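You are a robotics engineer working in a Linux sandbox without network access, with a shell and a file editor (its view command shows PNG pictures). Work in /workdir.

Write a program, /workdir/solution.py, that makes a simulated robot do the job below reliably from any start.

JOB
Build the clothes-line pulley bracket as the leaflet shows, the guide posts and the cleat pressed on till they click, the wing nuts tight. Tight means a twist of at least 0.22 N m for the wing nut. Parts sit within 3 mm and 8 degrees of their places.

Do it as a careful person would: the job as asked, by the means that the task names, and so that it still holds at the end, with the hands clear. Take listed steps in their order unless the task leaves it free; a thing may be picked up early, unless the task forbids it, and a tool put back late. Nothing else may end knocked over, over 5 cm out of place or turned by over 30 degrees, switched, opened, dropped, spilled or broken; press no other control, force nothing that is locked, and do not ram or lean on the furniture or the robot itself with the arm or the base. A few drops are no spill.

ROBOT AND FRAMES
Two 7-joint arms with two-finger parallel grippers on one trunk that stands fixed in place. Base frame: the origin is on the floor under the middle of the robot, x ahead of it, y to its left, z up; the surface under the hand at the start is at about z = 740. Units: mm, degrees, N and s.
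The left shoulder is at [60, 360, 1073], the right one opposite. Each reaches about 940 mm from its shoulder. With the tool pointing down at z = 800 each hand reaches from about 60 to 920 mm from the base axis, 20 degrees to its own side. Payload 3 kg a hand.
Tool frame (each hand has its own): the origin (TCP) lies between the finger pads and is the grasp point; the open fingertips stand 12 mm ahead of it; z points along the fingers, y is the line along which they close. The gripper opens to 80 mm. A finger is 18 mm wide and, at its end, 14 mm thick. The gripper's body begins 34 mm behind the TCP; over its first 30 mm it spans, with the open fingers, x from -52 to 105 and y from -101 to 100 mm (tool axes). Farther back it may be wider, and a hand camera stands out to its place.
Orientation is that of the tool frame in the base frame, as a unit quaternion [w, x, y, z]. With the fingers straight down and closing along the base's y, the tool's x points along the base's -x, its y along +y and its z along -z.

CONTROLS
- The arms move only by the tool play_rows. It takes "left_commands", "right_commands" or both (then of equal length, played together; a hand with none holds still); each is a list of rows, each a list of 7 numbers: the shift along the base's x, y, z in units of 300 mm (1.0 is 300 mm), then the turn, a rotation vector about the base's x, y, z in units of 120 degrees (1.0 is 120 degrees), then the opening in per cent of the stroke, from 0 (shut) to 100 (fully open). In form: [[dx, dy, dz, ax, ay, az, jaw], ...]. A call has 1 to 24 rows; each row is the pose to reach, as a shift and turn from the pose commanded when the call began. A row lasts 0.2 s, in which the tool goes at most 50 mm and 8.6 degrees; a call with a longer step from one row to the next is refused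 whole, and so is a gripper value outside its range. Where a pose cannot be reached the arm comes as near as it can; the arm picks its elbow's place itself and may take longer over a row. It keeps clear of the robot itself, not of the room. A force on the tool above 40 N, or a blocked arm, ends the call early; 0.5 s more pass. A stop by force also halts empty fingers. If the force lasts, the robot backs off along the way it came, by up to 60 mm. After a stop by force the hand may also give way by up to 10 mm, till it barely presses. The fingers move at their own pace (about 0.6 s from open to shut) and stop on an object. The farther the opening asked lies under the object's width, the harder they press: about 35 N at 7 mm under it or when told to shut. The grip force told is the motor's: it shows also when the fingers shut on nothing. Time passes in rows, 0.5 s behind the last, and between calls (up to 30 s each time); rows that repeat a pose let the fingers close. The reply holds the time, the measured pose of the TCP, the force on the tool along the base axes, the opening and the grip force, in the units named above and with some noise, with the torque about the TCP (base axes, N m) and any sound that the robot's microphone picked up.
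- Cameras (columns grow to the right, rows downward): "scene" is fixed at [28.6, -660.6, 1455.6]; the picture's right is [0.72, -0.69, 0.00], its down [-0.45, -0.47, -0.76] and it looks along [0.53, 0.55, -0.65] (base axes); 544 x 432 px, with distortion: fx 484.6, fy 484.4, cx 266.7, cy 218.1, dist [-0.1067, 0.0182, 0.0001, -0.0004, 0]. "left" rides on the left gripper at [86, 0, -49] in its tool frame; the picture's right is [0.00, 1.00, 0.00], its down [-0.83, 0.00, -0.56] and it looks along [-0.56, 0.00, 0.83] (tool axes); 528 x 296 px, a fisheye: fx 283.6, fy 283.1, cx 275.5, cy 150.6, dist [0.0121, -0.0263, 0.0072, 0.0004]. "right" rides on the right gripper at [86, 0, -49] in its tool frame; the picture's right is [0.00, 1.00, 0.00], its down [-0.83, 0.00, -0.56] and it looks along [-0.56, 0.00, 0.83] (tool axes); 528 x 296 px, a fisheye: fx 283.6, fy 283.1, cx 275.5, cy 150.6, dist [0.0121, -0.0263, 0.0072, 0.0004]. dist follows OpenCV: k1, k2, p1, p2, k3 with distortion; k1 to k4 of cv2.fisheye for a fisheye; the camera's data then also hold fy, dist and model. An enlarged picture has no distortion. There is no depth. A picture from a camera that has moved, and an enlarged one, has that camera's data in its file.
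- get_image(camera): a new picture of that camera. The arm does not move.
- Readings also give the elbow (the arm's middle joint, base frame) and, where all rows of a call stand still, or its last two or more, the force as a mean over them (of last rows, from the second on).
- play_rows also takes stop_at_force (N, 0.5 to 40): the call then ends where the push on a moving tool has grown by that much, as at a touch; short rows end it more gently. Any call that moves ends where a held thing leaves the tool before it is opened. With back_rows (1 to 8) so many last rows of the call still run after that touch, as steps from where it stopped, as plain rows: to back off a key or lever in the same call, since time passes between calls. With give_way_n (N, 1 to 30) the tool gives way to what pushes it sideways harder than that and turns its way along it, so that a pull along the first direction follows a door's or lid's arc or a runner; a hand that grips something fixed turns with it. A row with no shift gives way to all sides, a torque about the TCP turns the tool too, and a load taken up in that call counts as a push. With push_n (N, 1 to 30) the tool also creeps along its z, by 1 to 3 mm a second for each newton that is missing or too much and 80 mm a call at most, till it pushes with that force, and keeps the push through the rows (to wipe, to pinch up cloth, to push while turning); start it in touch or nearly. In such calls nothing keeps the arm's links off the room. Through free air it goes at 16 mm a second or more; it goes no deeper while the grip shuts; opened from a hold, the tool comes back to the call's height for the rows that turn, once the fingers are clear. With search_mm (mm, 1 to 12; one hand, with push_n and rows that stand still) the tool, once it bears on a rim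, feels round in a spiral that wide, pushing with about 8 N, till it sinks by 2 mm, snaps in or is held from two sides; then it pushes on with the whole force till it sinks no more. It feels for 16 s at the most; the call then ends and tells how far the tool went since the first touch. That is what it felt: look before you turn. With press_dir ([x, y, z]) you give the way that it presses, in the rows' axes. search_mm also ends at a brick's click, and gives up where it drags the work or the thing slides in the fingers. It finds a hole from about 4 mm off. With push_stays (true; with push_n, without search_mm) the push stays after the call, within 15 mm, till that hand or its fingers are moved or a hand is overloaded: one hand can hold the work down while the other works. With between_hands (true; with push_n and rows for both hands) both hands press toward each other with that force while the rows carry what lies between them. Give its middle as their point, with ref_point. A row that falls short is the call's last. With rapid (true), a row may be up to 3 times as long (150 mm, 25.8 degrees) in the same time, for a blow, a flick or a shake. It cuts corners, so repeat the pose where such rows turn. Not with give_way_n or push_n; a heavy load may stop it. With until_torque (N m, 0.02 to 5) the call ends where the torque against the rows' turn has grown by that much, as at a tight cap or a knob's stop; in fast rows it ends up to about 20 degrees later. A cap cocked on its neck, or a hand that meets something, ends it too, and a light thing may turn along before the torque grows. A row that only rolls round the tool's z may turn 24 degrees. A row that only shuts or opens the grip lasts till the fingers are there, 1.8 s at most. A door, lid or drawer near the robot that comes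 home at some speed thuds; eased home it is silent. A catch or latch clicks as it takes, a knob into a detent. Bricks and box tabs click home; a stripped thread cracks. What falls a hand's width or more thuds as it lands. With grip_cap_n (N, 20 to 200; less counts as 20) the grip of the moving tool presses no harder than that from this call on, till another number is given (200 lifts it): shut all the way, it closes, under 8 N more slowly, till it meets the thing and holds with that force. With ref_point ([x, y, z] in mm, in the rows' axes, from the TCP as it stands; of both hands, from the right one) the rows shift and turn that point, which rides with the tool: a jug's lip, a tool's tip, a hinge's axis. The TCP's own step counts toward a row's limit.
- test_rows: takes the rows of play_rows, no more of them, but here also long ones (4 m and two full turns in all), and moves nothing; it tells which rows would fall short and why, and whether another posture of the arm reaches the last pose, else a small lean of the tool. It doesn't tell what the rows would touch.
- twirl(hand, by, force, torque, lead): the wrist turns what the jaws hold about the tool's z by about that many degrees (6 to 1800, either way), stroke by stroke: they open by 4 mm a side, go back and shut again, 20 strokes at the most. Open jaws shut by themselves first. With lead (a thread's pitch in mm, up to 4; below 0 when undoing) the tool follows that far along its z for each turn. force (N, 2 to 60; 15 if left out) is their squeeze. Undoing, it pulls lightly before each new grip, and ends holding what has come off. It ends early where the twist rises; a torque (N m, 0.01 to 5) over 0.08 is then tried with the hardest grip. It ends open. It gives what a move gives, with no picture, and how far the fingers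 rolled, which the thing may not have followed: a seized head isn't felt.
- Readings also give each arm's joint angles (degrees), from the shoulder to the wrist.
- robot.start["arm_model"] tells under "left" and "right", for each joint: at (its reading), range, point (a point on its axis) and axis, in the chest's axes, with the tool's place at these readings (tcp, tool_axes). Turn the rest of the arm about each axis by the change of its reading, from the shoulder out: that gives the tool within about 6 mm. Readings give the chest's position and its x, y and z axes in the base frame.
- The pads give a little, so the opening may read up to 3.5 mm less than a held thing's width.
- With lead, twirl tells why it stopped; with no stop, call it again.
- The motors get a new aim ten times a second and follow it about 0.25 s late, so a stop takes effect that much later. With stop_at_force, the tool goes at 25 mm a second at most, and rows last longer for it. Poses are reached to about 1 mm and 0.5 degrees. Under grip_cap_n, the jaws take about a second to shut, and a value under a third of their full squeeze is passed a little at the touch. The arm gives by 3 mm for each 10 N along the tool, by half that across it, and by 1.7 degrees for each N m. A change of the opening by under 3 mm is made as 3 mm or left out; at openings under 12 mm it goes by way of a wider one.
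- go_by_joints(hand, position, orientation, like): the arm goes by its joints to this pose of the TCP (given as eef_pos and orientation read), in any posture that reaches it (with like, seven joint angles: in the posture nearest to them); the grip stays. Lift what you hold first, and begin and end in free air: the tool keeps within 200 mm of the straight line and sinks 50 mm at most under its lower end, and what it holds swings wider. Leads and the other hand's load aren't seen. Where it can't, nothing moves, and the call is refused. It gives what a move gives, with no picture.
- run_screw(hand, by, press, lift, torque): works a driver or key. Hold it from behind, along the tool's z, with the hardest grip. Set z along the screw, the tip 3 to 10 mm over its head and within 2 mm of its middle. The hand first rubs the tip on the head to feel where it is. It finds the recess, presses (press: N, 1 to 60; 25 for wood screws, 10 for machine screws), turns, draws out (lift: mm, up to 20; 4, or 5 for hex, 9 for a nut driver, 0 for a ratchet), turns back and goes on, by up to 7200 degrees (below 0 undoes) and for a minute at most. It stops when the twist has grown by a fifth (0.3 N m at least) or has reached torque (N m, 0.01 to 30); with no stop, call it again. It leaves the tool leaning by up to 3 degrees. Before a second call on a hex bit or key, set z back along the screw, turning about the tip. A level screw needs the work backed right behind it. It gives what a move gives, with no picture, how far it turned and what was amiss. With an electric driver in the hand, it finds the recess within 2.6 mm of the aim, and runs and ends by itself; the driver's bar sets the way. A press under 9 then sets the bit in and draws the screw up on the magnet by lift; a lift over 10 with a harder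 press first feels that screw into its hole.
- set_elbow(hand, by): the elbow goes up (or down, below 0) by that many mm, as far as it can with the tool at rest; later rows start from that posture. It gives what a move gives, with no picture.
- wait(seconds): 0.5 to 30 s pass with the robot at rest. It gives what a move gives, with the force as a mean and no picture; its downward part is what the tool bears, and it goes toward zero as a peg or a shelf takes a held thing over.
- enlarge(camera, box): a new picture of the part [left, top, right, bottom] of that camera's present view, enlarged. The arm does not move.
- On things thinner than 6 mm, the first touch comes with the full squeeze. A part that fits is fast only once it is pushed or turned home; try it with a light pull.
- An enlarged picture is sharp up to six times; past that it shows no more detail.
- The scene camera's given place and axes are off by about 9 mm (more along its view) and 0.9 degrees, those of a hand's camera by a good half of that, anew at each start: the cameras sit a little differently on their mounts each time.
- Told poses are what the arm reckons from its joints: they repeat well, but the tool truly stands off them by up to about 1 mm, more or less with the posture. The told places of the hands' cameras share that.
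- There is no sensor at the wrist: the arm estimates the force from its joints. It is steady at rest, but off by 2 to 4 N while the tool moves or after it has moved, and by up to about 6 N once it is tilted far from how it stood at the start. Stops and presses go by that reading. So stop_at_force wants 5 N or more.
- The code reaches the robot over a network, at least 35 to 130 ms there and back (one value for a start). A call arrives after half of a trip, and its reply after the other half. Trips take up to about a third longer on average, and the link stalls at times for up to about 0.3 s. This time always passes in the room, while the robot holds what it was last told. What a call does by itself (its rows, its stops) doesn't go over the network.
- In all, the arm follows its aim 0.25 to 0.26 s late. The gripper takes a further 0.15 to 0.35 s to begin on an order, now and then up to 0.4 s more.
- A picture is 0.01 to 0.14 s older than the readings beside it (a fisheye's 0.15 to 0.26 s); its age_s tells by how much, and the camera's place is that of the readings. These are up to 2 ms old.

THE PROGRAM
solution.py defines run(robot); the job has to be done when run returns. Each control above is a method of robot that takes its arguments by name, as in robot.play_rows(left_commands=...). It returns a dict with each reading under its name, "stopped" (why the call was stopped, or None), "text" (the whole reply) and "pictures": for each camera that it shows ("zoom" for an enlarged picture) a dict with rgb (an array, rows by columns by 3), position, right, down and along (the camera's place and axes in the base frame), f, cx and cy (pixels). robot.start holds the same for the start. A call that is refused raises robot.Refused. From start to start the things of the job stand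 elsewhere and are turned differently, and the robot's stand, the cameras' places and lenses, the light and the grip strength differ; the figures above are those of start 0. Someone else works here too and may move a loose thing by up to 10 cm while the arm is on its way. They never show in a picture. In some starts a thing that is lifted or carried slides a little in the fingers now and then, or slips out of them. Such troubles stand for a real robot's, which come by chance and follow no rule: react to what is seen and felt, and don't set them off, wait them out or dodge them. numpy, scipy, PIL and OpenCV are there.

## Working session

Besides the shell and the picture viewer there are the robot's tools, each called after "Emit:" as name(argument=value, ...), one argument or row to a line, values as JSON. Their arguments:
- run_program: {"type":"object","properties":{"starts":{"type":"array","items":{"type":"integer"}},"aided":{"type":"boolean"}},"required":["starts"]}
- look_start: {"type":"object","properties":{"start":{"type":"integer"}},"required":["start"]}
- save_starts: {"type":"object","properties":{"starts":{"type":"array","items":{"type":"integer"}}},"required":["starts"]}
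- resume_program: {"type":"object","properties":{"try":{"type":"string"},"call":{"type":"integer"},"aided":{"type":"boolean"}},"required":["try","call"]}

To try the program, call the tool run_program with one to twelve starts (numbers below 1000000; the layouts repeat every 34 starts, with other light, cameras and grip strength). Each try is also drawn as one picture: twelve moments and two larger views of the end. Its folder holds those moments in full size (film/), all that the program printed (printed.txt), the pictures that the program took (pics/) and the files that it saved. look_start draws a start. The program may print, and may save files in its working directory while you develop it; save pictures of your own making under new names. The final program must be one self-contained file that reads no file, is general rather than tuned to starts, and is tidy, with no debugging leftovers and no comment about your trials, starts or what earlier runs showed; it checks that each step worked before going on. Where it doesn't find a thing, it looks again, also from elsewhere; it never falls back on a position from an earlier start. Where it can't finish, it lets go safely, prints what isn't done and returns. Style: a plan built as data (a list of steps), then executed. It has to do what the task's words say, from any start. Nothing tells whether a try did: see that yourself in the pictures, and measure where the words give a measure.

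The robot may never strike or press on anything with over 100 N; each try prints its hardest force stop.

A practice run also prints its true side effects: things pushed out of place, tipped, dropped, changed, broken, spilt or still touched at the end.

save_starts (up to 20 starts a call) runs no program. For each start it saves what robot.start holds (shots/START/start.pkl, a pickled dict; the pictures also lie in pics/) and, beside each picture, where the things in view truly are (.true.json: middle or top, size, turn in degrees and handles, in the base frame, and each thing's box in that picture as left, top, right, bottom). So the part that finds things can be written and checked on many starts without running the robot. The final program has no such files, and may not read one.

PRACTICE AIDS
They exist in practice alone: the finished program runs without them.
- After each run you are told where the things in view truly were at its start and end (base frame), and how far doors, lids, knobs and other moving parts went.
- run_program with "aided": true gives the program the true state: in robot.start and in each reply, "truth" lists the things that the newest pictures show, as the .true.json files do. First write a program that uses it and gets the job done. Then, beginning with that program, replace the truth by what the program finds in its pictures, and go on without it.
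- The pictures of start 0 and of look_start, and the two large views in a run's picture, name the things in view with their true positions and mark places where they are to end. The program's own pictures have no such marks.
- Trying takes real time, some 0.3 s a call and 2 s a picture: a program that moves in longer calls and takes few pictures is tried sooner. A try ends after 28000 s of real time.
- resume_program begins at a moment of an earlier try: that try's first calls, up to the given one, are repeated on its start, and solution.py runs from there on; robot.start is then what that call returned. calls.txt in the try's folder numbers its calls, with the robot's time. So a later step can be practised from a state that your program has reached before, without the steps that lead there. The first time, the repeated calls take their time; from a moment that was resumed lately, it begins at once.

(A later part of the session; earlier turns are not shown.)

```bash
cd /workdir; cat src/40_arm* src/50_world*
```

```text
# ---------------------------------------------------------------- one arm

def skin(corners, spacing):
    """Points all over the hull of the corners."""
    points = []
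    for triangle in corners[ConvexHull(corners).simplices]:
        count = math.ceil(max(length(side) for side in triangle - np.roll(triangle, 1, axis=0)) / spacing * 2)
        shares = np.array([(a, b, count - a - b) for a in range(count + 1) for b in range(count + 1 - a)])
        points.append(shares @ triangle / count)
    points = np.vstack(points)
    _, firsts = np.unique(np.round(points / spacing), axis=0, return_index=True)
    return np.vstack([corners, points[firsts]])


PAD = np.vstack([box((-8.72, 8.72), (0, 9.46), (-5.49,)),
                 *(box((-4.31 - out, 4.31 + out), (0, 9.46), (7.59 + up,)) for out, up in arc(4.41))])
STEM = np.vstack([box((-9, 9), (8, 17), (-5.5,)), box((-12, 12), (12, 38), (-36,))])
FINGER = [box((-9, 9), (0, 14), (-6, 12)), STEM]
FINGER_SKIN = np.vstack([skin(piece, 4) for piece in FINGER])
HAND_SKIN = np.vstack([
    skin(np.vstack([box((-x, x), (-y, y), zs) for x, y, zs in
                    ((16, 94, [-34]), (20, 70, [-34]), (17, 100, [-40]), (24, 103, [-55, -100]), (33, 55, [-65]))]), 6),
    skin(box((-52, 0), (-16, 16), (-45, -100)), 6),
    skin(box((-42, 42), (-95, 95), (-100, -140)), 14),
    skin(slab([(70, -56), (91, -44), (101, -53), (106, -62), (118, -80), (90, -100), (40, -115)], 46), 9),
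    skin(np.vstack([lathe((58, -115), (58, -275), sides=12), lathe((70, -130), (70, -200), x=20, sides=12)]), 25),
])


def both_fingers(points, opening):
    one = points + (0, opening / 2, 0)
    return [one, one * (1, -1, 1)]


@lru_cache(maxsize=None)
def fingers_shape(opening):
    """The fingers, a little too large, for hiding what lies behind them."""
    grown = [piece + 0.6 * np.sign(piece - piece.mean(0)) for piece in FINGER]
    return Shape([side for piece in grown for side in both_fingers(piece, opening)], spacing=50)


@lru_cache(maxsize=None)
def hand_skin(opening):
    return np.vstack([HAND_SKIN, *both_fingers(FINGER_SKIN, opening)])


@lru_cache(maxsize=None)
def floor_for(tilt):
    """The lowest height of the TCP at which a hand with this tilt stays off the table."""
    return TABLE + 1.2 - carry(tool_pose((0, 0, 0), 0, tilt), hand_skin(0))[:, 2].min()


STIFFNESS = 2.6         # N for each mm that the hand is told to go past what it meets
TWIST_GIVE = 1.7        # degrees for each N m
ROLL_LAG = 0.25         # degrees by which a free roll stays behind its aim


class Arm:
    def __init__(self, robot, hand, heard):
        start = robot.start
        self.robot, self.hand = robot, hand
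        self.side = 1 if hand == "left" else -1
        chest = shift(*start["chest position"])
        chest[:3, :3] = np.array(start["chest axes"]).T
        self.kinematics = Kinematics(start["arm_model"][hand], chest)
        self.heard = heard
        self._note(start)
        self.aim = self.pose
        self.jaw = 80.0
        self.mount = np.zeros(6)
        self.lens = start["pictures"][hand]
        self.camera = inverse(self.pose) @ camera_pose(self.lens)

    def _note(self, reply):
        def reading(name):
            return np.array(reply[f"{self.hand}_{name}"], float)
        self.pose = shift(*reading("eef_pos"))
        self.pose[:3, :3] = Rotation.from_quat(np.roll(reading("orientation"), -1)).as_matrix()
        self.joints, self.force, self.moment = reading("joint angles"), reading("force"), reading("moment")
        self.width = float(reading("gripper_width"))
        self.heard += [line for line in reply["text"].splitlines() if line.startswith("heard")]
        return reply

    def call(self, name, **arguments):
        try:
            return self._note(getattr(self.robot, name)(**arguments))
        except self.robot.Refused as refusal:
            raise Refusal(f"the robot refused a move: {refusal}") from refusal

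    def play(self, poses, **options):
        """Plays one row for each pose; True if the call ended early."""
        rows = [[*((place_of(pose) - place_of(self.aim)) / 300), *(turn_between(self.aim, pose) / 120),
                 self.jaw / 0.8] for pose in poses]
        reply = self.call("play_rows", **{f"{self.hand}_commands": np.array(rows).tolist()}, **options)
        stopped = bool(reply["stopped"]) or "out of reach" in reply["text"]
        self.aim = self.pose if stopped else poses[-1]
        if "push_n" in options:
            self.aim = raised(self.pose, -max(0.0, self.force[2]) / STIFFNESS)
        return stopped

    def glide(self, *poses, step=45.0, rest=0, **options):
        """Goes through the poses in straight lines."""
        path = [self.aim]
        for pose in poses:
            start = path[-1]
            change = np.r_[place_of(pose) - place_of(start), turn_between(start, pose)]
            count = max(1, math.ceil(max(length(change[:3]) / step, length(change[3:]) / 8.2)))
            path += [nudged(start, change * (k + 1) / count) for k in range(count)]
        path += [path[-1]] * rest
        return any(self.play(path[first:first + 24], **options) for first in range(1, len(path), 24))

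    def roll(self, angle, lift=0.0, axis=None, rest=0, **options):
        """Lifts the hand a little and then rolls it about an upright axis, by default through the TCP."""
        start, about = raised(self.aim, lift), shift(*(place_of(self.aim) if axis is None else axis))
        angles = np.linspace(0, angle, 1 + math.ceil(abs(angle) / 22.5))[0 if lift or not angle else 1:]
        return self.play([about @ turn(z=part) @ inverse(about) @ start for part in [*angles, *[angle] * rest]],
                         **options)

    def twist(self):
        """The torque against a clockwise roll, from the reading and from how far the wrist gives."""
        return (self.moment[2] + (turn_between(self.aim, self.pose)[2] - ROLL_LAG) / TWIST_GIVE) / 2

    def set_jaw(self, opening, **options):
        self.jaw = float(np.clip(opening, 0, 80))
        return self.play([self.aim], **options)

    def swing(self, pose, joints):
        """Goes to the pose by the joints, into the given posture."""
        orientation = np.roll(Rotation.from_matrix(pose[:3, :3]).as_quat(), 1)
        reply = self.call("go_by_joints", hand=self.hand, position=place_of(pose).tolist(),
                          orientation=orientation.tolist(), like=joints.tolist())
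        self.aim = self.pose if reply["stopped"] else pose
        return reply["stopped"]

    def lens_pixel(self, x, y):
        """Where a direction (x, y, 1) in the camera's frame lies in its fisheye picture."""
        lens, radius = self.lens, math.hypot(x, y) + 1e-9
        angle = math.atan(radius)
        bent = angle * (1 + sum(k * angle ** (2 * n + 2) for n, k in enumerate(lens["dist"])))
        return lens["cx"] + lens["f"] * bent * x / radius, lens["cy"] + lens["fy"] * bent * y / radius

    def look(self, point, radius):
        """An enlarged picture that reaches about `radius` mm round the point."""
        local = carry(inverse(self.pose @ self.camera @ nudged(np.eye(4), self.mount)), point)
        x, y, half = np.array([local[0], local[1], radius]) / max(local[2], 20.0)
        rows, columns = self.lens["rgb"].shape[:2]
        (left, one), (right, other) = self.lens_pixel(x - half, y), self.lens_pixel(x + half, y)
        row = np.clip((one + other) / 2, 5, rows - 5)
        frame = np.clip(left, 0, columns - 20), row - 5, np.clip(right, 20, columns), row + 5
        reply = self.robot.enlarge(camera=self.hand, box=[int(round(value)) for value in frame])
        return View(reply["pictures"]["zoom"], self.mount, [(fingers_shape(round(self.width)), self.pose)])

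    def calibrate(self):
        """Learns how the camera sits, by looking at the pads."""
        sights = []
        for opening in (12, 44, 80):
            self.set_jaw(opening)
            view = self.look(carry(self.pose, (0, 0, 3)), opening / 2 + 27)
            view.on_hand = [(Shape(both_fingers(STEM, self.width), spacing=50), self.pose)]
            pads = Shape(both_fingers(PAD, self.width), spacing=0.5)
            sights.append(Sight(view, pads, lambda _, pose=self.pose: pose))
        self.mount = camera_mount(sights)


# ---------------------------------------------------------------- what stands where

class World:
    """The things on the table, and from them a map of heights that the hand has to stay above."""

    def __init__(self):
        self.grid = Grid(2.0)
        self.leaflet = self.bracket = self.rest = None
        self.loose = []
        self.placed = None
        self.fitted = {}
        self.table = np.ones(self.grid.size, bool)
        self.clutter = np.zeros(self.grid.size, bool)
        self.bare = np.zeros(self.grid.size, bool)
        self.next_stands = {-1: math.inf, 1: math.inf}

    def things(self, without=None):
        """Shapes and poses of all that is known."""
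        named = [("leaflet", self.leaflet), ("bracket", self.bracket), ("rest", self.rest),
                 *((step.name, self.bracket @ pose) for step, pose in self.fitted.items()),
                 *((part.name, part.pose) for part in self.loose if part is not without)]
        return [(SHAPES[name], pose) for name, pose in named if pose is not None]

    def unsettled(self):
        """Where a part may be that is put on but not yet seen to be home."""
        step = self.placed
        if step is None or step.name == "nut":
            return []
        return [(SHAPES[step.name], raised(self.bracket @ step.seat, z)) for z in (0, min(8, step.entry - step.z))]

    def around(self, place, radius, without=None):
        """The known things that come within the radius of the place, and so may hide it."""
        def near(shape, pose):
            local = carry(inverse(pose), place)
            return length(local - np.clip(local, shape.corners.min(0), shape.corners.max(0))) < radius
        return [thing for thing in self.things(without) if near(*thing)]

    def read_table(self, views):
        """Finds the table's outline and what unknown things stand on it."""
        grid = self.grid
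        wood, other = grid.tally(views, 0, self.things())
        plain = cv2.morphologyEx((wood > 0.5).astype(np.uint8), cv2.MORPH_OPEN, grid.disc(20))
        _, labels, stats, _ = cv2.connectedComponentsWithStats(plain)
        large = 1 + np.flatnonzero(stats[1:, cv2.CC_STAT_AREA] * grid.cell ** 2 > 150 ** 2)
        if not len(large):
            raise Trouble("the table was not seen")
        outline = cv2.convexHull(cv2.findNonZero(np.isin(labels, large).astype(np.uint8)))
        table = cv2.fillConvexPoly(np.zeros(grid.size, np.uint8), outline, 1)
        strange = ((other > 0.5) & (wood < 0.5)).astype(np.uint8)
        self.table = table > 0
        self.clutter = cv2.morphologyEx(strange & cv2.erode(table, grid.disc(10)), cv2.MORPH_OPEN, grid.disc(4)) > 0
        self.bare = cv2.erode(table, grid.disc(50)) > 0
        self.read_stands(wood > 0.5)

    def from_leaflet(self):
        """For each cell, how far it lies behind the leaflet's foot and how far to its side."""
        return np.moveaxis((self.grid.places - self.leaflet[:2, 3]) @ self.leaflet[:2, :2], -1, 0)

    def read_stands(self, wood):
        """Finds where other stands begin, in line with the leaflet: there is wood before them and none behind."""
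        depth, across = self.from_leaflet()
        lanes = np.floor(across / 20)

        def wooden(near, far, least):
            cells = lanes[wood & (depth > near) & (depth < far)]
            return {lane for lane, count in zip(*np.unique(cells, return_counts=True)) if count > least}

        taken = wooden(-120, -8, 0) - wooden(10, 60, 100)
        for border in (20 * lane for lane in taken if lane - 1 in taken and abs(lane) > 25):
            side = int(np.sign(border))
            self.next_stands[side] = min(self.next_stands[side], abs(border) - 45)

    def could_hold_part(self, place):
        """True on the table, but not behind the leaflet's face or amid unknown things."""
        local = carry(inverse(self.leaflet), place)
        rim = self.grid.index(place + ring(38, 0))
        return (self.table[self.grid.index(place)] and not (local[0] > 0 and abs(local[1]) < 213)
                and self.clutter[rim].mean() < 0.6)

    def heights(self, without=None, margin=4):
        grid = self.grid
        heights = np.where(self.clutter, 46, 0).astype(np.float32)
        for part in self.loose:
            heights[np.linalg.norm(grid.places - part.middle[:2], axis=2) < 55] = 0
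        for shape, pose in self.things(without):
            if shape is SHAPES["leaflet"]:
                continue
            for piece in shape.pieces:
                corners = carry(pose, piece)
                outline = cv2.convexHull(np.stack(grid.index(corners)[::-1], -1).astype(np.int32))
                covered = cv2.fillConvexPoly(np.zeros(grid.size, np.uint8), outline, 1) > 0
                heights[covered] = np.maximum(heights[covered], corners[:, 2].max() - TABLE)
        if self.leaflet is not None:
            depth, across = self.from_leaflet()
            stand = (np.abs(across) < 211) | (across > self.next_stands[1]) | (-across > self.next_stands[-1])
            behind = stand & (depth > -2) & (depth < 200)
            heights[behind] = np.minimum(8 + 1.9 * depth[behind], 310)
        return Heights(grid, cv2.dilate(heights, grid.disc(margin)) + TABLE)


@dataclass
class Heights:
    grid: Grid
    tops: np.ndarray

    def gap(self, points):
        """How far the lowest of the points stays above the things; the bare table asks for less room."""
        tops = self.tops[self.grid.index(points)]
        return float((points[:, 2] - tops - np.where(tops > TABLE, 3, 0)).min())

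    def hand_gap(self, pose, opening):
        return self.gap(carry(pose, hand_skin(round(opening))))

    def arm_gap(self, arm, joints, opening):
        pose, points, _ = arm.kinematics.forward(joints)
        forearm = [points[5] + share * (points[3] - points[5]) + ring(70, -50, sides=8) for share in (0, 0.3, 0.6)]
        return min(self.hand_gap(pose, opening), self.gap(np.vstack(forearm)))

    @cached_property
    def widened(self):
        return Heights(self.grid, cv2.dilate(self.tops, self.grid.disc(6)))

    @cached_property
    def room(self):
        """For each cell, the distance to the nearest thing."""
        return self.grid.cell * cv2.distanceTransform((self.tops <= TABLE).astype(np.uint8), cv2.DIST_L2, 3)


# ---------------------------------------------------------------- choosing grips and places

CRUISE = TABLE + 150


@dataclass
class Reach:
    """A pose of a hand, with the postures at it and straight above it at cruising height."""
    arm: Arm
    pose: np.ndarray
    joints: np.ndarray
    above: np.ndarray
    cramped: bool = False

    @property
    def strain(self):
        return max(self.arm.kinematics.strain(joints) for joints in (self.joints, self.above)) + 25 * self.cramped


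def cruising(pose):
    return raised(pose, max(0.0, CRUISE - pose[2, 3]))


def reach_for(arm, pose, opening, heights):
    """None unless the hand can come down to the pose without touching anything."""
    if heights.hand_gap(pose, opening) < 0:
        return None
    joints = arm.kinematics.posture(pose)
    above = None if joints is None else arm.kinematics.solve(cruising(pose), joints, relax=False)
    if above is None or min(joints[3], above[3]) < 38 or heights.arm_gap(arm, joints, opening) < -0.5:
        return None
    return Reach(arm, pose, joints, above, heights.widened.hand_gap(pose, opening) < 0)


def easiest(options, enough=4):
    """Of (cost, Reach or None, ...) tuples in rising cost, the best among the first few that can be reached."""
    found = []
    for option in options:
        if option[1] is not None:
            found.append(option)
            if len(found) >= enough:
                break
    return min(found, key=lambda option: option[0] + option[1].strain, default=None)


@dataclass
class Grip:
    name: str
    pose: np.ndarray
    heading: float
    tilt: float
    widths: tuple           # the least and the most between the pads when they hold
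    opening: float          # on the way down
    held: np.ndarray        # the part's pose in the tool's frame
    taken: np.ndarray       # the same when the fingers shut

    @property
    def cost(self):
        return 0.3 * abs(self.tilt) + (0.8 * abs(self.held[0, 3]) if self.name == "bar" else 0)


def grips_on(name, pose, tilts):
    """Every grip with level jaws on the part."""
    kind, lean = KINDS[name], lean_of(pose)
    waist = kind.waists[0] if lean < 45 else kind.waists[1] if lean < 150 else 7
    if not kind.round:
        closings = [(bearing(pose[:3, axis]), width, waist) for axis, width in enumerate(kind.widths[:2]) if width]
    elif 45 < lean < 135:
        closings = [(bearing(pose[:3, 2]) + 90, kind.widths[0], waist)]
    else:
        closings = [(angle, kind.widths[0], waist) for angle in range(0, 180, 15)]
    if 75 < lean < 105:
        closings.append((bearing(pose[:3, 2]), kind.widths[2], kind.widths[2] / 2))
    offsets = range(-32, 33, 8) if name == "bar" else [0]
    return [grip_at(name, pose, (x, 0, z), closing + side, tilt, (width - 4.5, width + 2.5), 15)
            for tilt in tilts for closing, width, z in closings for side in (-90, 90) for x in offsets]


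def rough_grips_on(name, pose, tilts):
    """Tight grips from every side, good enough for carrying the part out of a corner."""
    middle = carry(inverse(pose), middle_of(name, pose))
    grips = [grip_at(name, pose, middle, heading, tilt, (1.5, 60), 8)
             for tilt in tilts for heading in range(0, 360, 10)]
    return [grip for grip in grips if grip.opening < 75]


def grip_at(name, pose, point, heading, tilt, widths, slack):
    tool = tool_pose(carry(pose, point), heading, tilt) @ shift(z=-3)
    tool = raised(tool, max(0.0, floor_for(tilt) - tool[2, 3]))
    held = inverse(tool) @ pose
    corners = carry(held, SHAPES[name].corners)
    return Grip(name, tool, wrapped(heading), tilt, widths, 2 * np.abs(corners[:, 1]).max() + slack, held, held)


def turns_left(name, pose):
    """The quarter turns that the part is from standing upright."""
    lean = lean_of(pose)
    if name == "pulley":
        lean = min(lean, 180 - lean)
    return 0 if lean <= KINDS[name].steady + 1 else 1 if lean < 110 else 2


def awkward(arm, pose):
    """A quick guess at how hard the pose is for the arm."""
    wrist = place_of(pose) - 207 * pose[:3, 2] - arm.kinematics.shoulder
    roll = abs(wrapped(bearing(pose[:3, 0]) - bearing(wrist) - 180))
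    return 0.2 * max(0.0, length(wrist) - 650) + 0.08 * roll


def easiest_grip(arms, grips, heights, enough=6):
    """The (cost, Reach, Grip) that suits one of the arms best."""
    pairs = sorted(((awkward(arm, grip.pose) + grip.cost, arm, grip) for arm in arms for grip in grips),
                   key=lambda pair: pair[0])
    options = ((cost, reach_for(arm, grip.pose, grip.opening, heights), grip) for cost, arm, grip in pairs)
    return easiest(options, enough)


def stroke_start(reach, heights):
    """The same place with the wrist wound up for a clockwise stroke; None if the hand has no room to roll."""
    kinematics = reach.arm.kinematics
    sense = np.sign(kinematics.forward(reach.joints)[2][6, 2])
    for past_middle in (105, 90, 120):
        wound = (kinematics.low[6] + kinematics.high[6]) / 2 + sense * past_middle
        pose = reach.pose @ turn(z=sense * (reach.joints[6] - wound))
        if all(heights.hand_gap(pose @ turn(z=angle), 52) >= 0 for angle in range(-25, 230, 15)):
            return Reach(reach.arm, pose, np.r_[reach.joints[:6], wound], np.r_[reach.above[:6], wound])
    return None


def setting_down(grip, tilt):
    """The tool's pose over the origin, heading 0, for letting go at that tilt; and how far the part then falls."""
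    name, tool = grip.name, tool_pose((0, 0, 0), 0, tilt)
    part = tool @ grip.held
    tool = shift(*(place_of(on_table(name, part)) - place_of(part) - middle_of(name, part) * (1, 1, 0))) @ tool
    fall = max(0.0, floor_for(tilt) - tool[2, 3])
    return raised(tool, fall), fall


def tilt_for_turning(grip):
    """The tilt that brings the part a quarter turn nearer to upright, or None."""
    name = grip.name
    goal = turns_left(name, grip.pose @ grip.held) - 1
    options = []
    for tilt in range(-27, 61):
        tool, fall = setting_down(grip, tilt)
        lean = lean_of(tool @ grip.held)
        off = abs(lean - 90) if goal else min(lean, 180 - lean) if name == "pulley" else lean
        if off <= (25 if goal else KINDS[name].steady) and fall <= (9 if goal else 0.5):
            options.append((off + 2 * fall + 0.6 * max(0, tilt - 56), tilt))
    return min(options)[1] if options and goal >= 0 else None


def settled(name, pose):
    """The resting pose that the part falls into from this one."""
    poses = resting_poses(name, middle_of(name, pose), 5)
    axes = [2] if KINDS[name].round else [0, 2]
    return max(poses, key=lambda rest: rest[:3, 2] @ pose[:3, 2] + abs(rest[:3, axes[0]] @ pose[:3, axes[0]]))
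```

```bash
cd /workdir; cat src/60_shop*
```

```text
# ---------------------------------------------------------------- the worker

class Worker:
    def __init__(self, robot):
        self.heard = []
        self.arms = [Arm(robot, hand, self.heard) for hand in ("left", "right")]
        self.world = World()
        self.active = None
        self.grip = None
        self.surveys = 0
        self.shunned = []

    # -------- getting about

    def rise(self, arm):
        """Straight up to cruising height."""
        if arm.aim[2, 3] < CRUISE - 1 and arm.glide(cruising(arm.aim)):
            raise self.hindered("was held back on its way up")

    def way_is_free(self, arm, start, end, heights):
        gaps = [heights.arm_gap(arm, start + share * (end - start), 80) for share in np.linspace(0, 1, 25)]
        return min(gaps) >= min(30, gaps[0] - 3, gaps[-1] - 3)

    def routes(self, arm, pose, joints):
        """Lists of (pose, posture) that lead to the goal; the plainest of those that are free comes first."""
        heights, solve = self.world.heights(), arm.kinematics.solve
        first, last = (shift(-120, 0, 90) @ end for end in (arm.aim, pose))
        first, last = (first, solve(first, arm.joints)), (last, solve(last, joints))
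        middle = tool_pose((480, 150 * arm.side, CRUISE + 120), 180)
        middle = middle, arm.kinematics.posture(middle)
        for stops in ([], [first], [last], [first, last], [first, middle], [first, middle, last]):
            route = [stop for stop in stops if stop[1] is not None] + [(pose, joints)]
            postures = [arm.joints] + [stop[1] for stop in route]
            if len(stops) == 3 or all(self.way_is_free(arm, *pair, heights) for pair in zip(postures, postures[1:])):
                yield route

    def move(self, arm, pose, joints):
        """Up to cruising height and over to the pose, round the leaflet if need be."""
        self.rise(arm)
        if length(place_of(pose) - place_of(arm.aim)) < 30 and np.abs(joints - arm.joints).max() < 15:
            stopped = arm.glide(pose, rest=1)
        else:
            try:
                stopped = any(arm.swing(*stop) for stop in next(self.routes(arm, pose, joints)))
            except Refusal:
                self.shunned.append(place_of(pose))
                stopped = any(arm.swing(*stop) for stop in list(self.routes(arm, pose, joints))[-1])
        if stopped or length(place_of(pose) - place_of(arm.pose)) > 5:
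            raise self.hindered("did not get through")

    def hindered(self, how):
        return Trouble(f"the {self.grip.name} slipped out" if self.grip and not self.holding() else f"the hand {how}")

    def park(self, arm):
        pose = tool_pose((330, 520 * arm.side, 1080), 180)
        self.move(arm, pose, arm.kinematics.posture(pose))

    def go(self, arm, pose, joints):
        """Moves the arm, with the other one out of its way."""
        if self.active is not arm:
            self.park(self.arms[arm is self.arms[0]])
            self.active = arm
        self.move(arm, pose, joints)

    def go_above(self, reach):
        self.go(reach.arm, cruising(reach.pose), reach.above)

    # -------- looking

    def viewpoint(self, arms, place, headings):
        """A pose at cruising height from which the place is well in view."""
        heights, options = self.world.heights(), []
        for arm in arms:
            inward = toward(bearing(arm.kinematics.shoulder - place))
            for rank, heading in enumerate(headings):
                for back, lift in ((0, 0), (40, 0), (80, 0), (120, 30), (170, 70)):
                    pose = tool_pose(np.r_[(place + back * inward)[:2], CRUISE + lift], heading)
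                    x, y, z = carry(inverse(pose @ arm.camera), place)
                    if abs(x) < 0.6 * z and -0.42 * z < y < 0.3 * z:
                        cost = awkward(arm, pose) + 0.3 * back + 4 * rank + 25 * (arm is not self.active)
                        options.append((cost, arm, pose))
        best = easiest(((cost, reach_for(arm, pose, 80, heights)) for cost, arm, pose in
                        sorted(options, key=lambda option: option[0])), enough=2)
        if best is None:
            raise Trouble("no hand can look there")
        return best[1]

    def overview(self):
        """Pictures of the whole table from high up, each time from other places."""
        dx, dy = ((0, 0), (-40, 70), (20, -70), (-20, 20))[self.surveys % 4]
        self.surveys += 1
        views = []
        for arm in sorted(self.arms, key=lambda arm: arm is not self.active):
            middle = 275 * arm.side + dy
            for x, tilt, far in ((530, 28, 480), (640, 5, 790)):
                pose = tool_pose((x + dx, middle, 1110), 180, tilt)
                self.go(arm, pose, arm.kinematics.posture(pose))
                if not arm.mount.any():
                    arm.calibrate()
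                arm.set_jaw(80)
                views += [arm.look((far, middle + across, TABLE), 240) for across in (-165, 165)]
        return views

    def survey(self):
        """Finds everything on the table anew."""
        world, views = self.world, self.overview()
        world.leaflet = find_leaflet(views)
        on = (*world.fitted, world.placed) if world.placed else tuple(world.fitted)
        world.bracket = find_bracket(views, world.leaflet, world.bracket, assembly(on))
        world.loose = []
        bar = None if any(step.name == "bar" for step in on) else find_bar(views, world.leaflet, world.bracket)
        if bar is not None:
            world.loose.append(Part("bar", bar))
            if world.rest is None and bar[2, 3] > TABLE + 7:
                world.rest = raised(bar, -14)
        world.read_table(views)
        world.loose += find_parts(views, world.things(), world.could_hold_part)
        world.read_table(views)

    def measure(self, arm, part, reach):
        """Looks at the part from where the hand is; False if it is not there."""
        size = np.ptp(SHAPES[part.name].corners, axis=0).max() / 2
        view = arm.look(part.middle, size + reach + 14)
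        others = self.world.around(part.middle, 70, without=part)
        if part.name == "bar":
            score, pose = identify_bar(view, part.pose, reach, others)
        else:
            score, _, pose = identify([part.name], view, part.middle, reach, others)
        if score < 0.6:
            return False
        if part.name == "post":
            pose, _ = open_end_down(arm.look(middle_of("post", pose), 24), pose)
        part.pose, part.merit = pose, score
        return True

    def locate(self, name, near, part=None):
        """A loose part of that name, freshly measured from close by."""
        world = self.world
        candidates = [other for other in world.loose if other.name == name]
        candidates.sort(key=lambda other: (other is not part, other.merit < 0.68,
                                           turns_left(name, other.pose) * 300 + length(other.middle - near)))
        for candidate in candidates:
            self.go_above(self.viewpoint(self.arms, candidate.middle, (180, 150, -150, 110, -110)))
            if self.measure(self.active, candidate, 14):
                return candidate
            world.loose.remove(candidate)
            if candidate.merit > 0.78:
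                raise Trouble(f"a {name} is no longer where it was")
        raise Trouble(f"no {name} was found")

    # -------- gripping and setting down

    @staticmethod
    def lower(arm, pose, slow=24.0, force=7.0):
        """Straight down to the pose, feeling its way for the last stretch; True if it met something."""
        start = raised(pose, min(slow, arm.aim[2, 3] - pose[2, 3]))
        return bool(arm.glide(start, rest=1) or arm.glide(pose, step=2.5, stop_at_force=force))

    def holding(self):
        return self.grip is not None and self.grip.widths[0] < self.active.width < self.grip.widths[1]

    def let_go(self):
        if self.grip is not None:
            self.active.set_jaw(self.grip.opening)
            self.grip = None

    def pick(self, part, reach, grip, family=grips_on):
        """Takes the part, after a last look from straight above the grip."""
        arm = reach.arm
        self.go_above(reach)
        before = part.pose
        if not self.measure(arm, part, 8) or part.pose[:3, 2] @ before[:3, 2] < 0.9:
            raise Trouble(f"the {part.name} is not where it was")
        planned = grip
        grip = min(family(part.name, part.pose, [grip.tilt]),
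                   key=lambda other: abs(wrapped(other.heading - planned.heading)) + apart(other.pose, planned.pose))
        arm.set_jaw(grip.opening)
        if self.lower(arm, grip.pose) and arm.pose[2, 3] > grip.pose[2, 3] + 2:
            raise Trouble(f"the fingers met something over the {part.name}")
        x, _, z = carry(inverse(arm.pose), place_of(grip.pose))
        grip.held = grip.taken = shift(x, 0, z) @ grip.held
        arm.set_jaw(0)
        self.grip = grip
        if not self.holding():
            self.let_go()
            raise Trouble(f"the fingers did not get the {part.name}")
        self.world.loose.remove(part)
        self.rise(arm)

    def check_grip(self):
        """Looks at the held part, and takes in how it has slid between the pads."""
        arm, grip = self.active, self.grip
        if not self.holding():
            raise Trouble(f"the {grip.name} slipped out")
        pose = arm.pose @ grip.held
        view = arm.look(carry(arm.pose, (35, 0, 5)) if grip.name == "bar" else middle_of(grip.name, pose), 45)
        score, held = in_hand(grip.name, view, arm.pose, grip.taken)
        if score < 0.45:
            raise Trouble(f"the {grip.name} has slid in the fingers")
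        grip.held = held

    def put(self, reach):
        """Sets the held part down on the table."""
        arm, grip = reach.arm, self.grip
        self.go_above(reach)
        if not self.holding():
            raise Trouble(f"the {grip.name} slipped out")
        self.lower(arm, raised(reach.pose, -0.3), force=6)
        part = Part(grip.name, settled(grip.name, arm.pose @ grip.held), merit=0.7)
        self.world.loose.append(part)
        self.let_go()
        self.rise(arm)
        return part

    def place_for(self, arm, grip, tilt, fitters, heights):
        """Where the arm can set the part down at that tilt, so that the next grip will be easy."""
        world, name = self.world, grip.name
        low, _ = setting_down(grip, tilt)
        standing = turns_left(name, low @ grip.held) == 0
        size = np.ptp(SHAPES[name].corners, axis=0).max() / 2
        places = world.grid.places[::12, ::12].reshape(-1, 2)
        cells = world.grid.index(places)
        roomy = world.bare[cells] & (heights.room[cells] > min(size, 30) + 32)
        options = []
        for place, room in zip(places[roomy], heights.room[cells][roomy]):
            beyond = min(length(place - other.kinematics.shoulder[:2]) for other in fitters) - 700
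            cost = (0.03 * length(place - grip.pose[:2, 3]) + 0.02 * length(place - world.bracket[:2, 3])
                    + 0.3 * max(0.0, size + 70 - room) + min(max(0.0, beyond), 90.0)
                    + 60 * sum(length(place - other[:2]) < 90 for other in self.shunned))
            for heading in range(0, 360, 30):
                pose = shift(*place) @ turn(z=heading) @ low
                options.append((cost + awkward(arm, pose), pose))

        def checked(pose):
            cells = world.grid.index(carry(pose @ grip.held, SHAPES[name].points))
            if heights.room[cells].min() < 12 or not world.bare[cells].all():
                return None
            reach = reach_for(arm, pose, grip.opening, heights)
            if reach and not standing:
                next_grips = self.turning_grips(name, settled(name, pose @ grip.held))
                return reach if easiest_grip(self.arms, next_grips, heights, 1) else None
            return reach

        options.sort(key=lambda option: option[0])
        return easiest(((cost, checked(pose)) for cost, pose in options[:2500]), enough=6)

    @staticmethod
    def turning_grips(name, pose):
        tilts = (-20, -27, -14) if turns_left(name, pose) == 1 else (55, 45, 20, 0)
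        return [grip for grip in grips_on(name, pose, tilts) if tilt_for_turning(grip) is not None]

    def shift_part(self, part, fitters, family, grips, turning=False, margin=4):
        """Takes the part with one of the grips and sets it down in the open; None if no hand can."""
        heights, plans = self.world.heights(part, margin), []
        for arm in self.arms:
            taking = easiest_grip([arm], grips, heights)
            if taking:
                grip = taking[2]
                leaving = self.place_for(arm, grip, tilt_for_turning(grip) if turning else grip.tilt, fitters, heights)
                if leaving:
                    cost = sum(option[0] + option[1].strain for option in (taking, leaving))
                    plans.append((cost + 10 * (arm is not self.active), taking[1], grip, leaving[1]))
        if not plans:
            return None
        _, taking, grip, leaving = min(plans, key=lambda plan: plan[0])
        self.pick(part, taking, grip, family)
        return self.put(leaving)

    def carry_clear(self, part, fitters, margin=4):
        for family in (grips_on, rough_grips_on):
            grips = family(part.name, part.pose, (0, -10, 15, -20, 30, 45, 54))
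            moved = self.shift_part(part, fitters, family, grips, margin=margin)
            if moved:
                return moved
        return None

    def rehandle(self, part, fitters):
        """Turns the part toward upright, or brings it into the open, or else clears a neighbour away."""
        turning = self.turning_grips(part.name, part.pose) if turns_left(part.name, part.pose) else []
        moved = self.shift_part(part, fitters, grips_on, turning, turning=True) or self.carry_clear(part, fitters)
        if moved:
            return moved
        for other in sorted(self.world.loose, key=lambda other: length(other.middle - part.middle)):
            if other is not part and length(other.middle - part.middle) < 90 and self.carry_clear(other, self.arms):
                return part
        moved = self.carry_clear(part, fitters, margin=0)
        if moved is None:
            raise Trouble(f"no hand can take the {part.name}")
        return moved

    def ways_to_fit(self, step):
        """For each arm that can fit the step's part, its easiest way."""
        heights = self.world.heights()
        grips = grips_on(step.name, self.world.bracket @ step.seat, [0])
        grips = [grip for grip in grips if heights.hand_gap(grip.pose, grip.opening + 10) >= 0] or grips
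        ways = {arm: option[1] for arm in self.arms for option in [easiest_grip([arm], grips, heights)] if option}
        if step.finish == "tighten":
            ways = {arm: way for arm in ways for way in [stroke_start(ways[arm], heights)] if way}
        if not ways:
            raise Trouble(f"no hand reaches the {step.name}'s place")
        return ways

    def fetch(self, step):
        """Gets a part upright into a hand that can fit it; gives that hand's way to fit it."""
        world, ways, part = self.world, self.ways_to_fit(step), None
        for _ in range(6):
            part = self.locate(step.name, place_of(world.bracket @ step.seat), part)
            if turns_left(part.name, part.pose) == 0:
                heights, grips = world.heights(without=part), grips_on(part.name, part.pose, [0])
                options = [(option[0] + option[1].strain + ways[arm].strain + 10 * (arm is not self.active), option)
                           for arm in ways for option in [easiest_grip([arm], grips, heights)] if option]
                if options:
                    _, reach, grip = min(options, key=lambda option: option[0])[1]
                    self.pick(part, reach, grip)
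                    return ways[reach.arm]
            part = self.rehandle(part, list(ways))
        raise Trouble(f"the {step.name} could not be made ready")

    def free_hand(self):
        """Sets down what the hand holds, and takes the hand up."""
        arm = self.active
        if self.holding():
            self.rise(arm)
            tilt = self.grip.tilt if turns_left(self.grip.name, self.grip.pose @ self.grip.held) else 0
            leaving = self.place_for(arm, self.grip, tilt, self.arms, self.world.heights())
            if leaving is None:
                raise Trouble(f"there is no room to set the {self.grip.name} down")
            self.put(leaving[1])
        elif arm:
            self.let_go()
            self.rise(arm)

    def stand_clear(self):
        """Leaves the hands empty and away from the work."""
        for action in (self.free_hand, self.free_hand, lambda: self.park(self.active or self.arms[0])):
            try:
                action()
            except Trouble as trouble:
                print(f"While clearing away: {trouble}")
```

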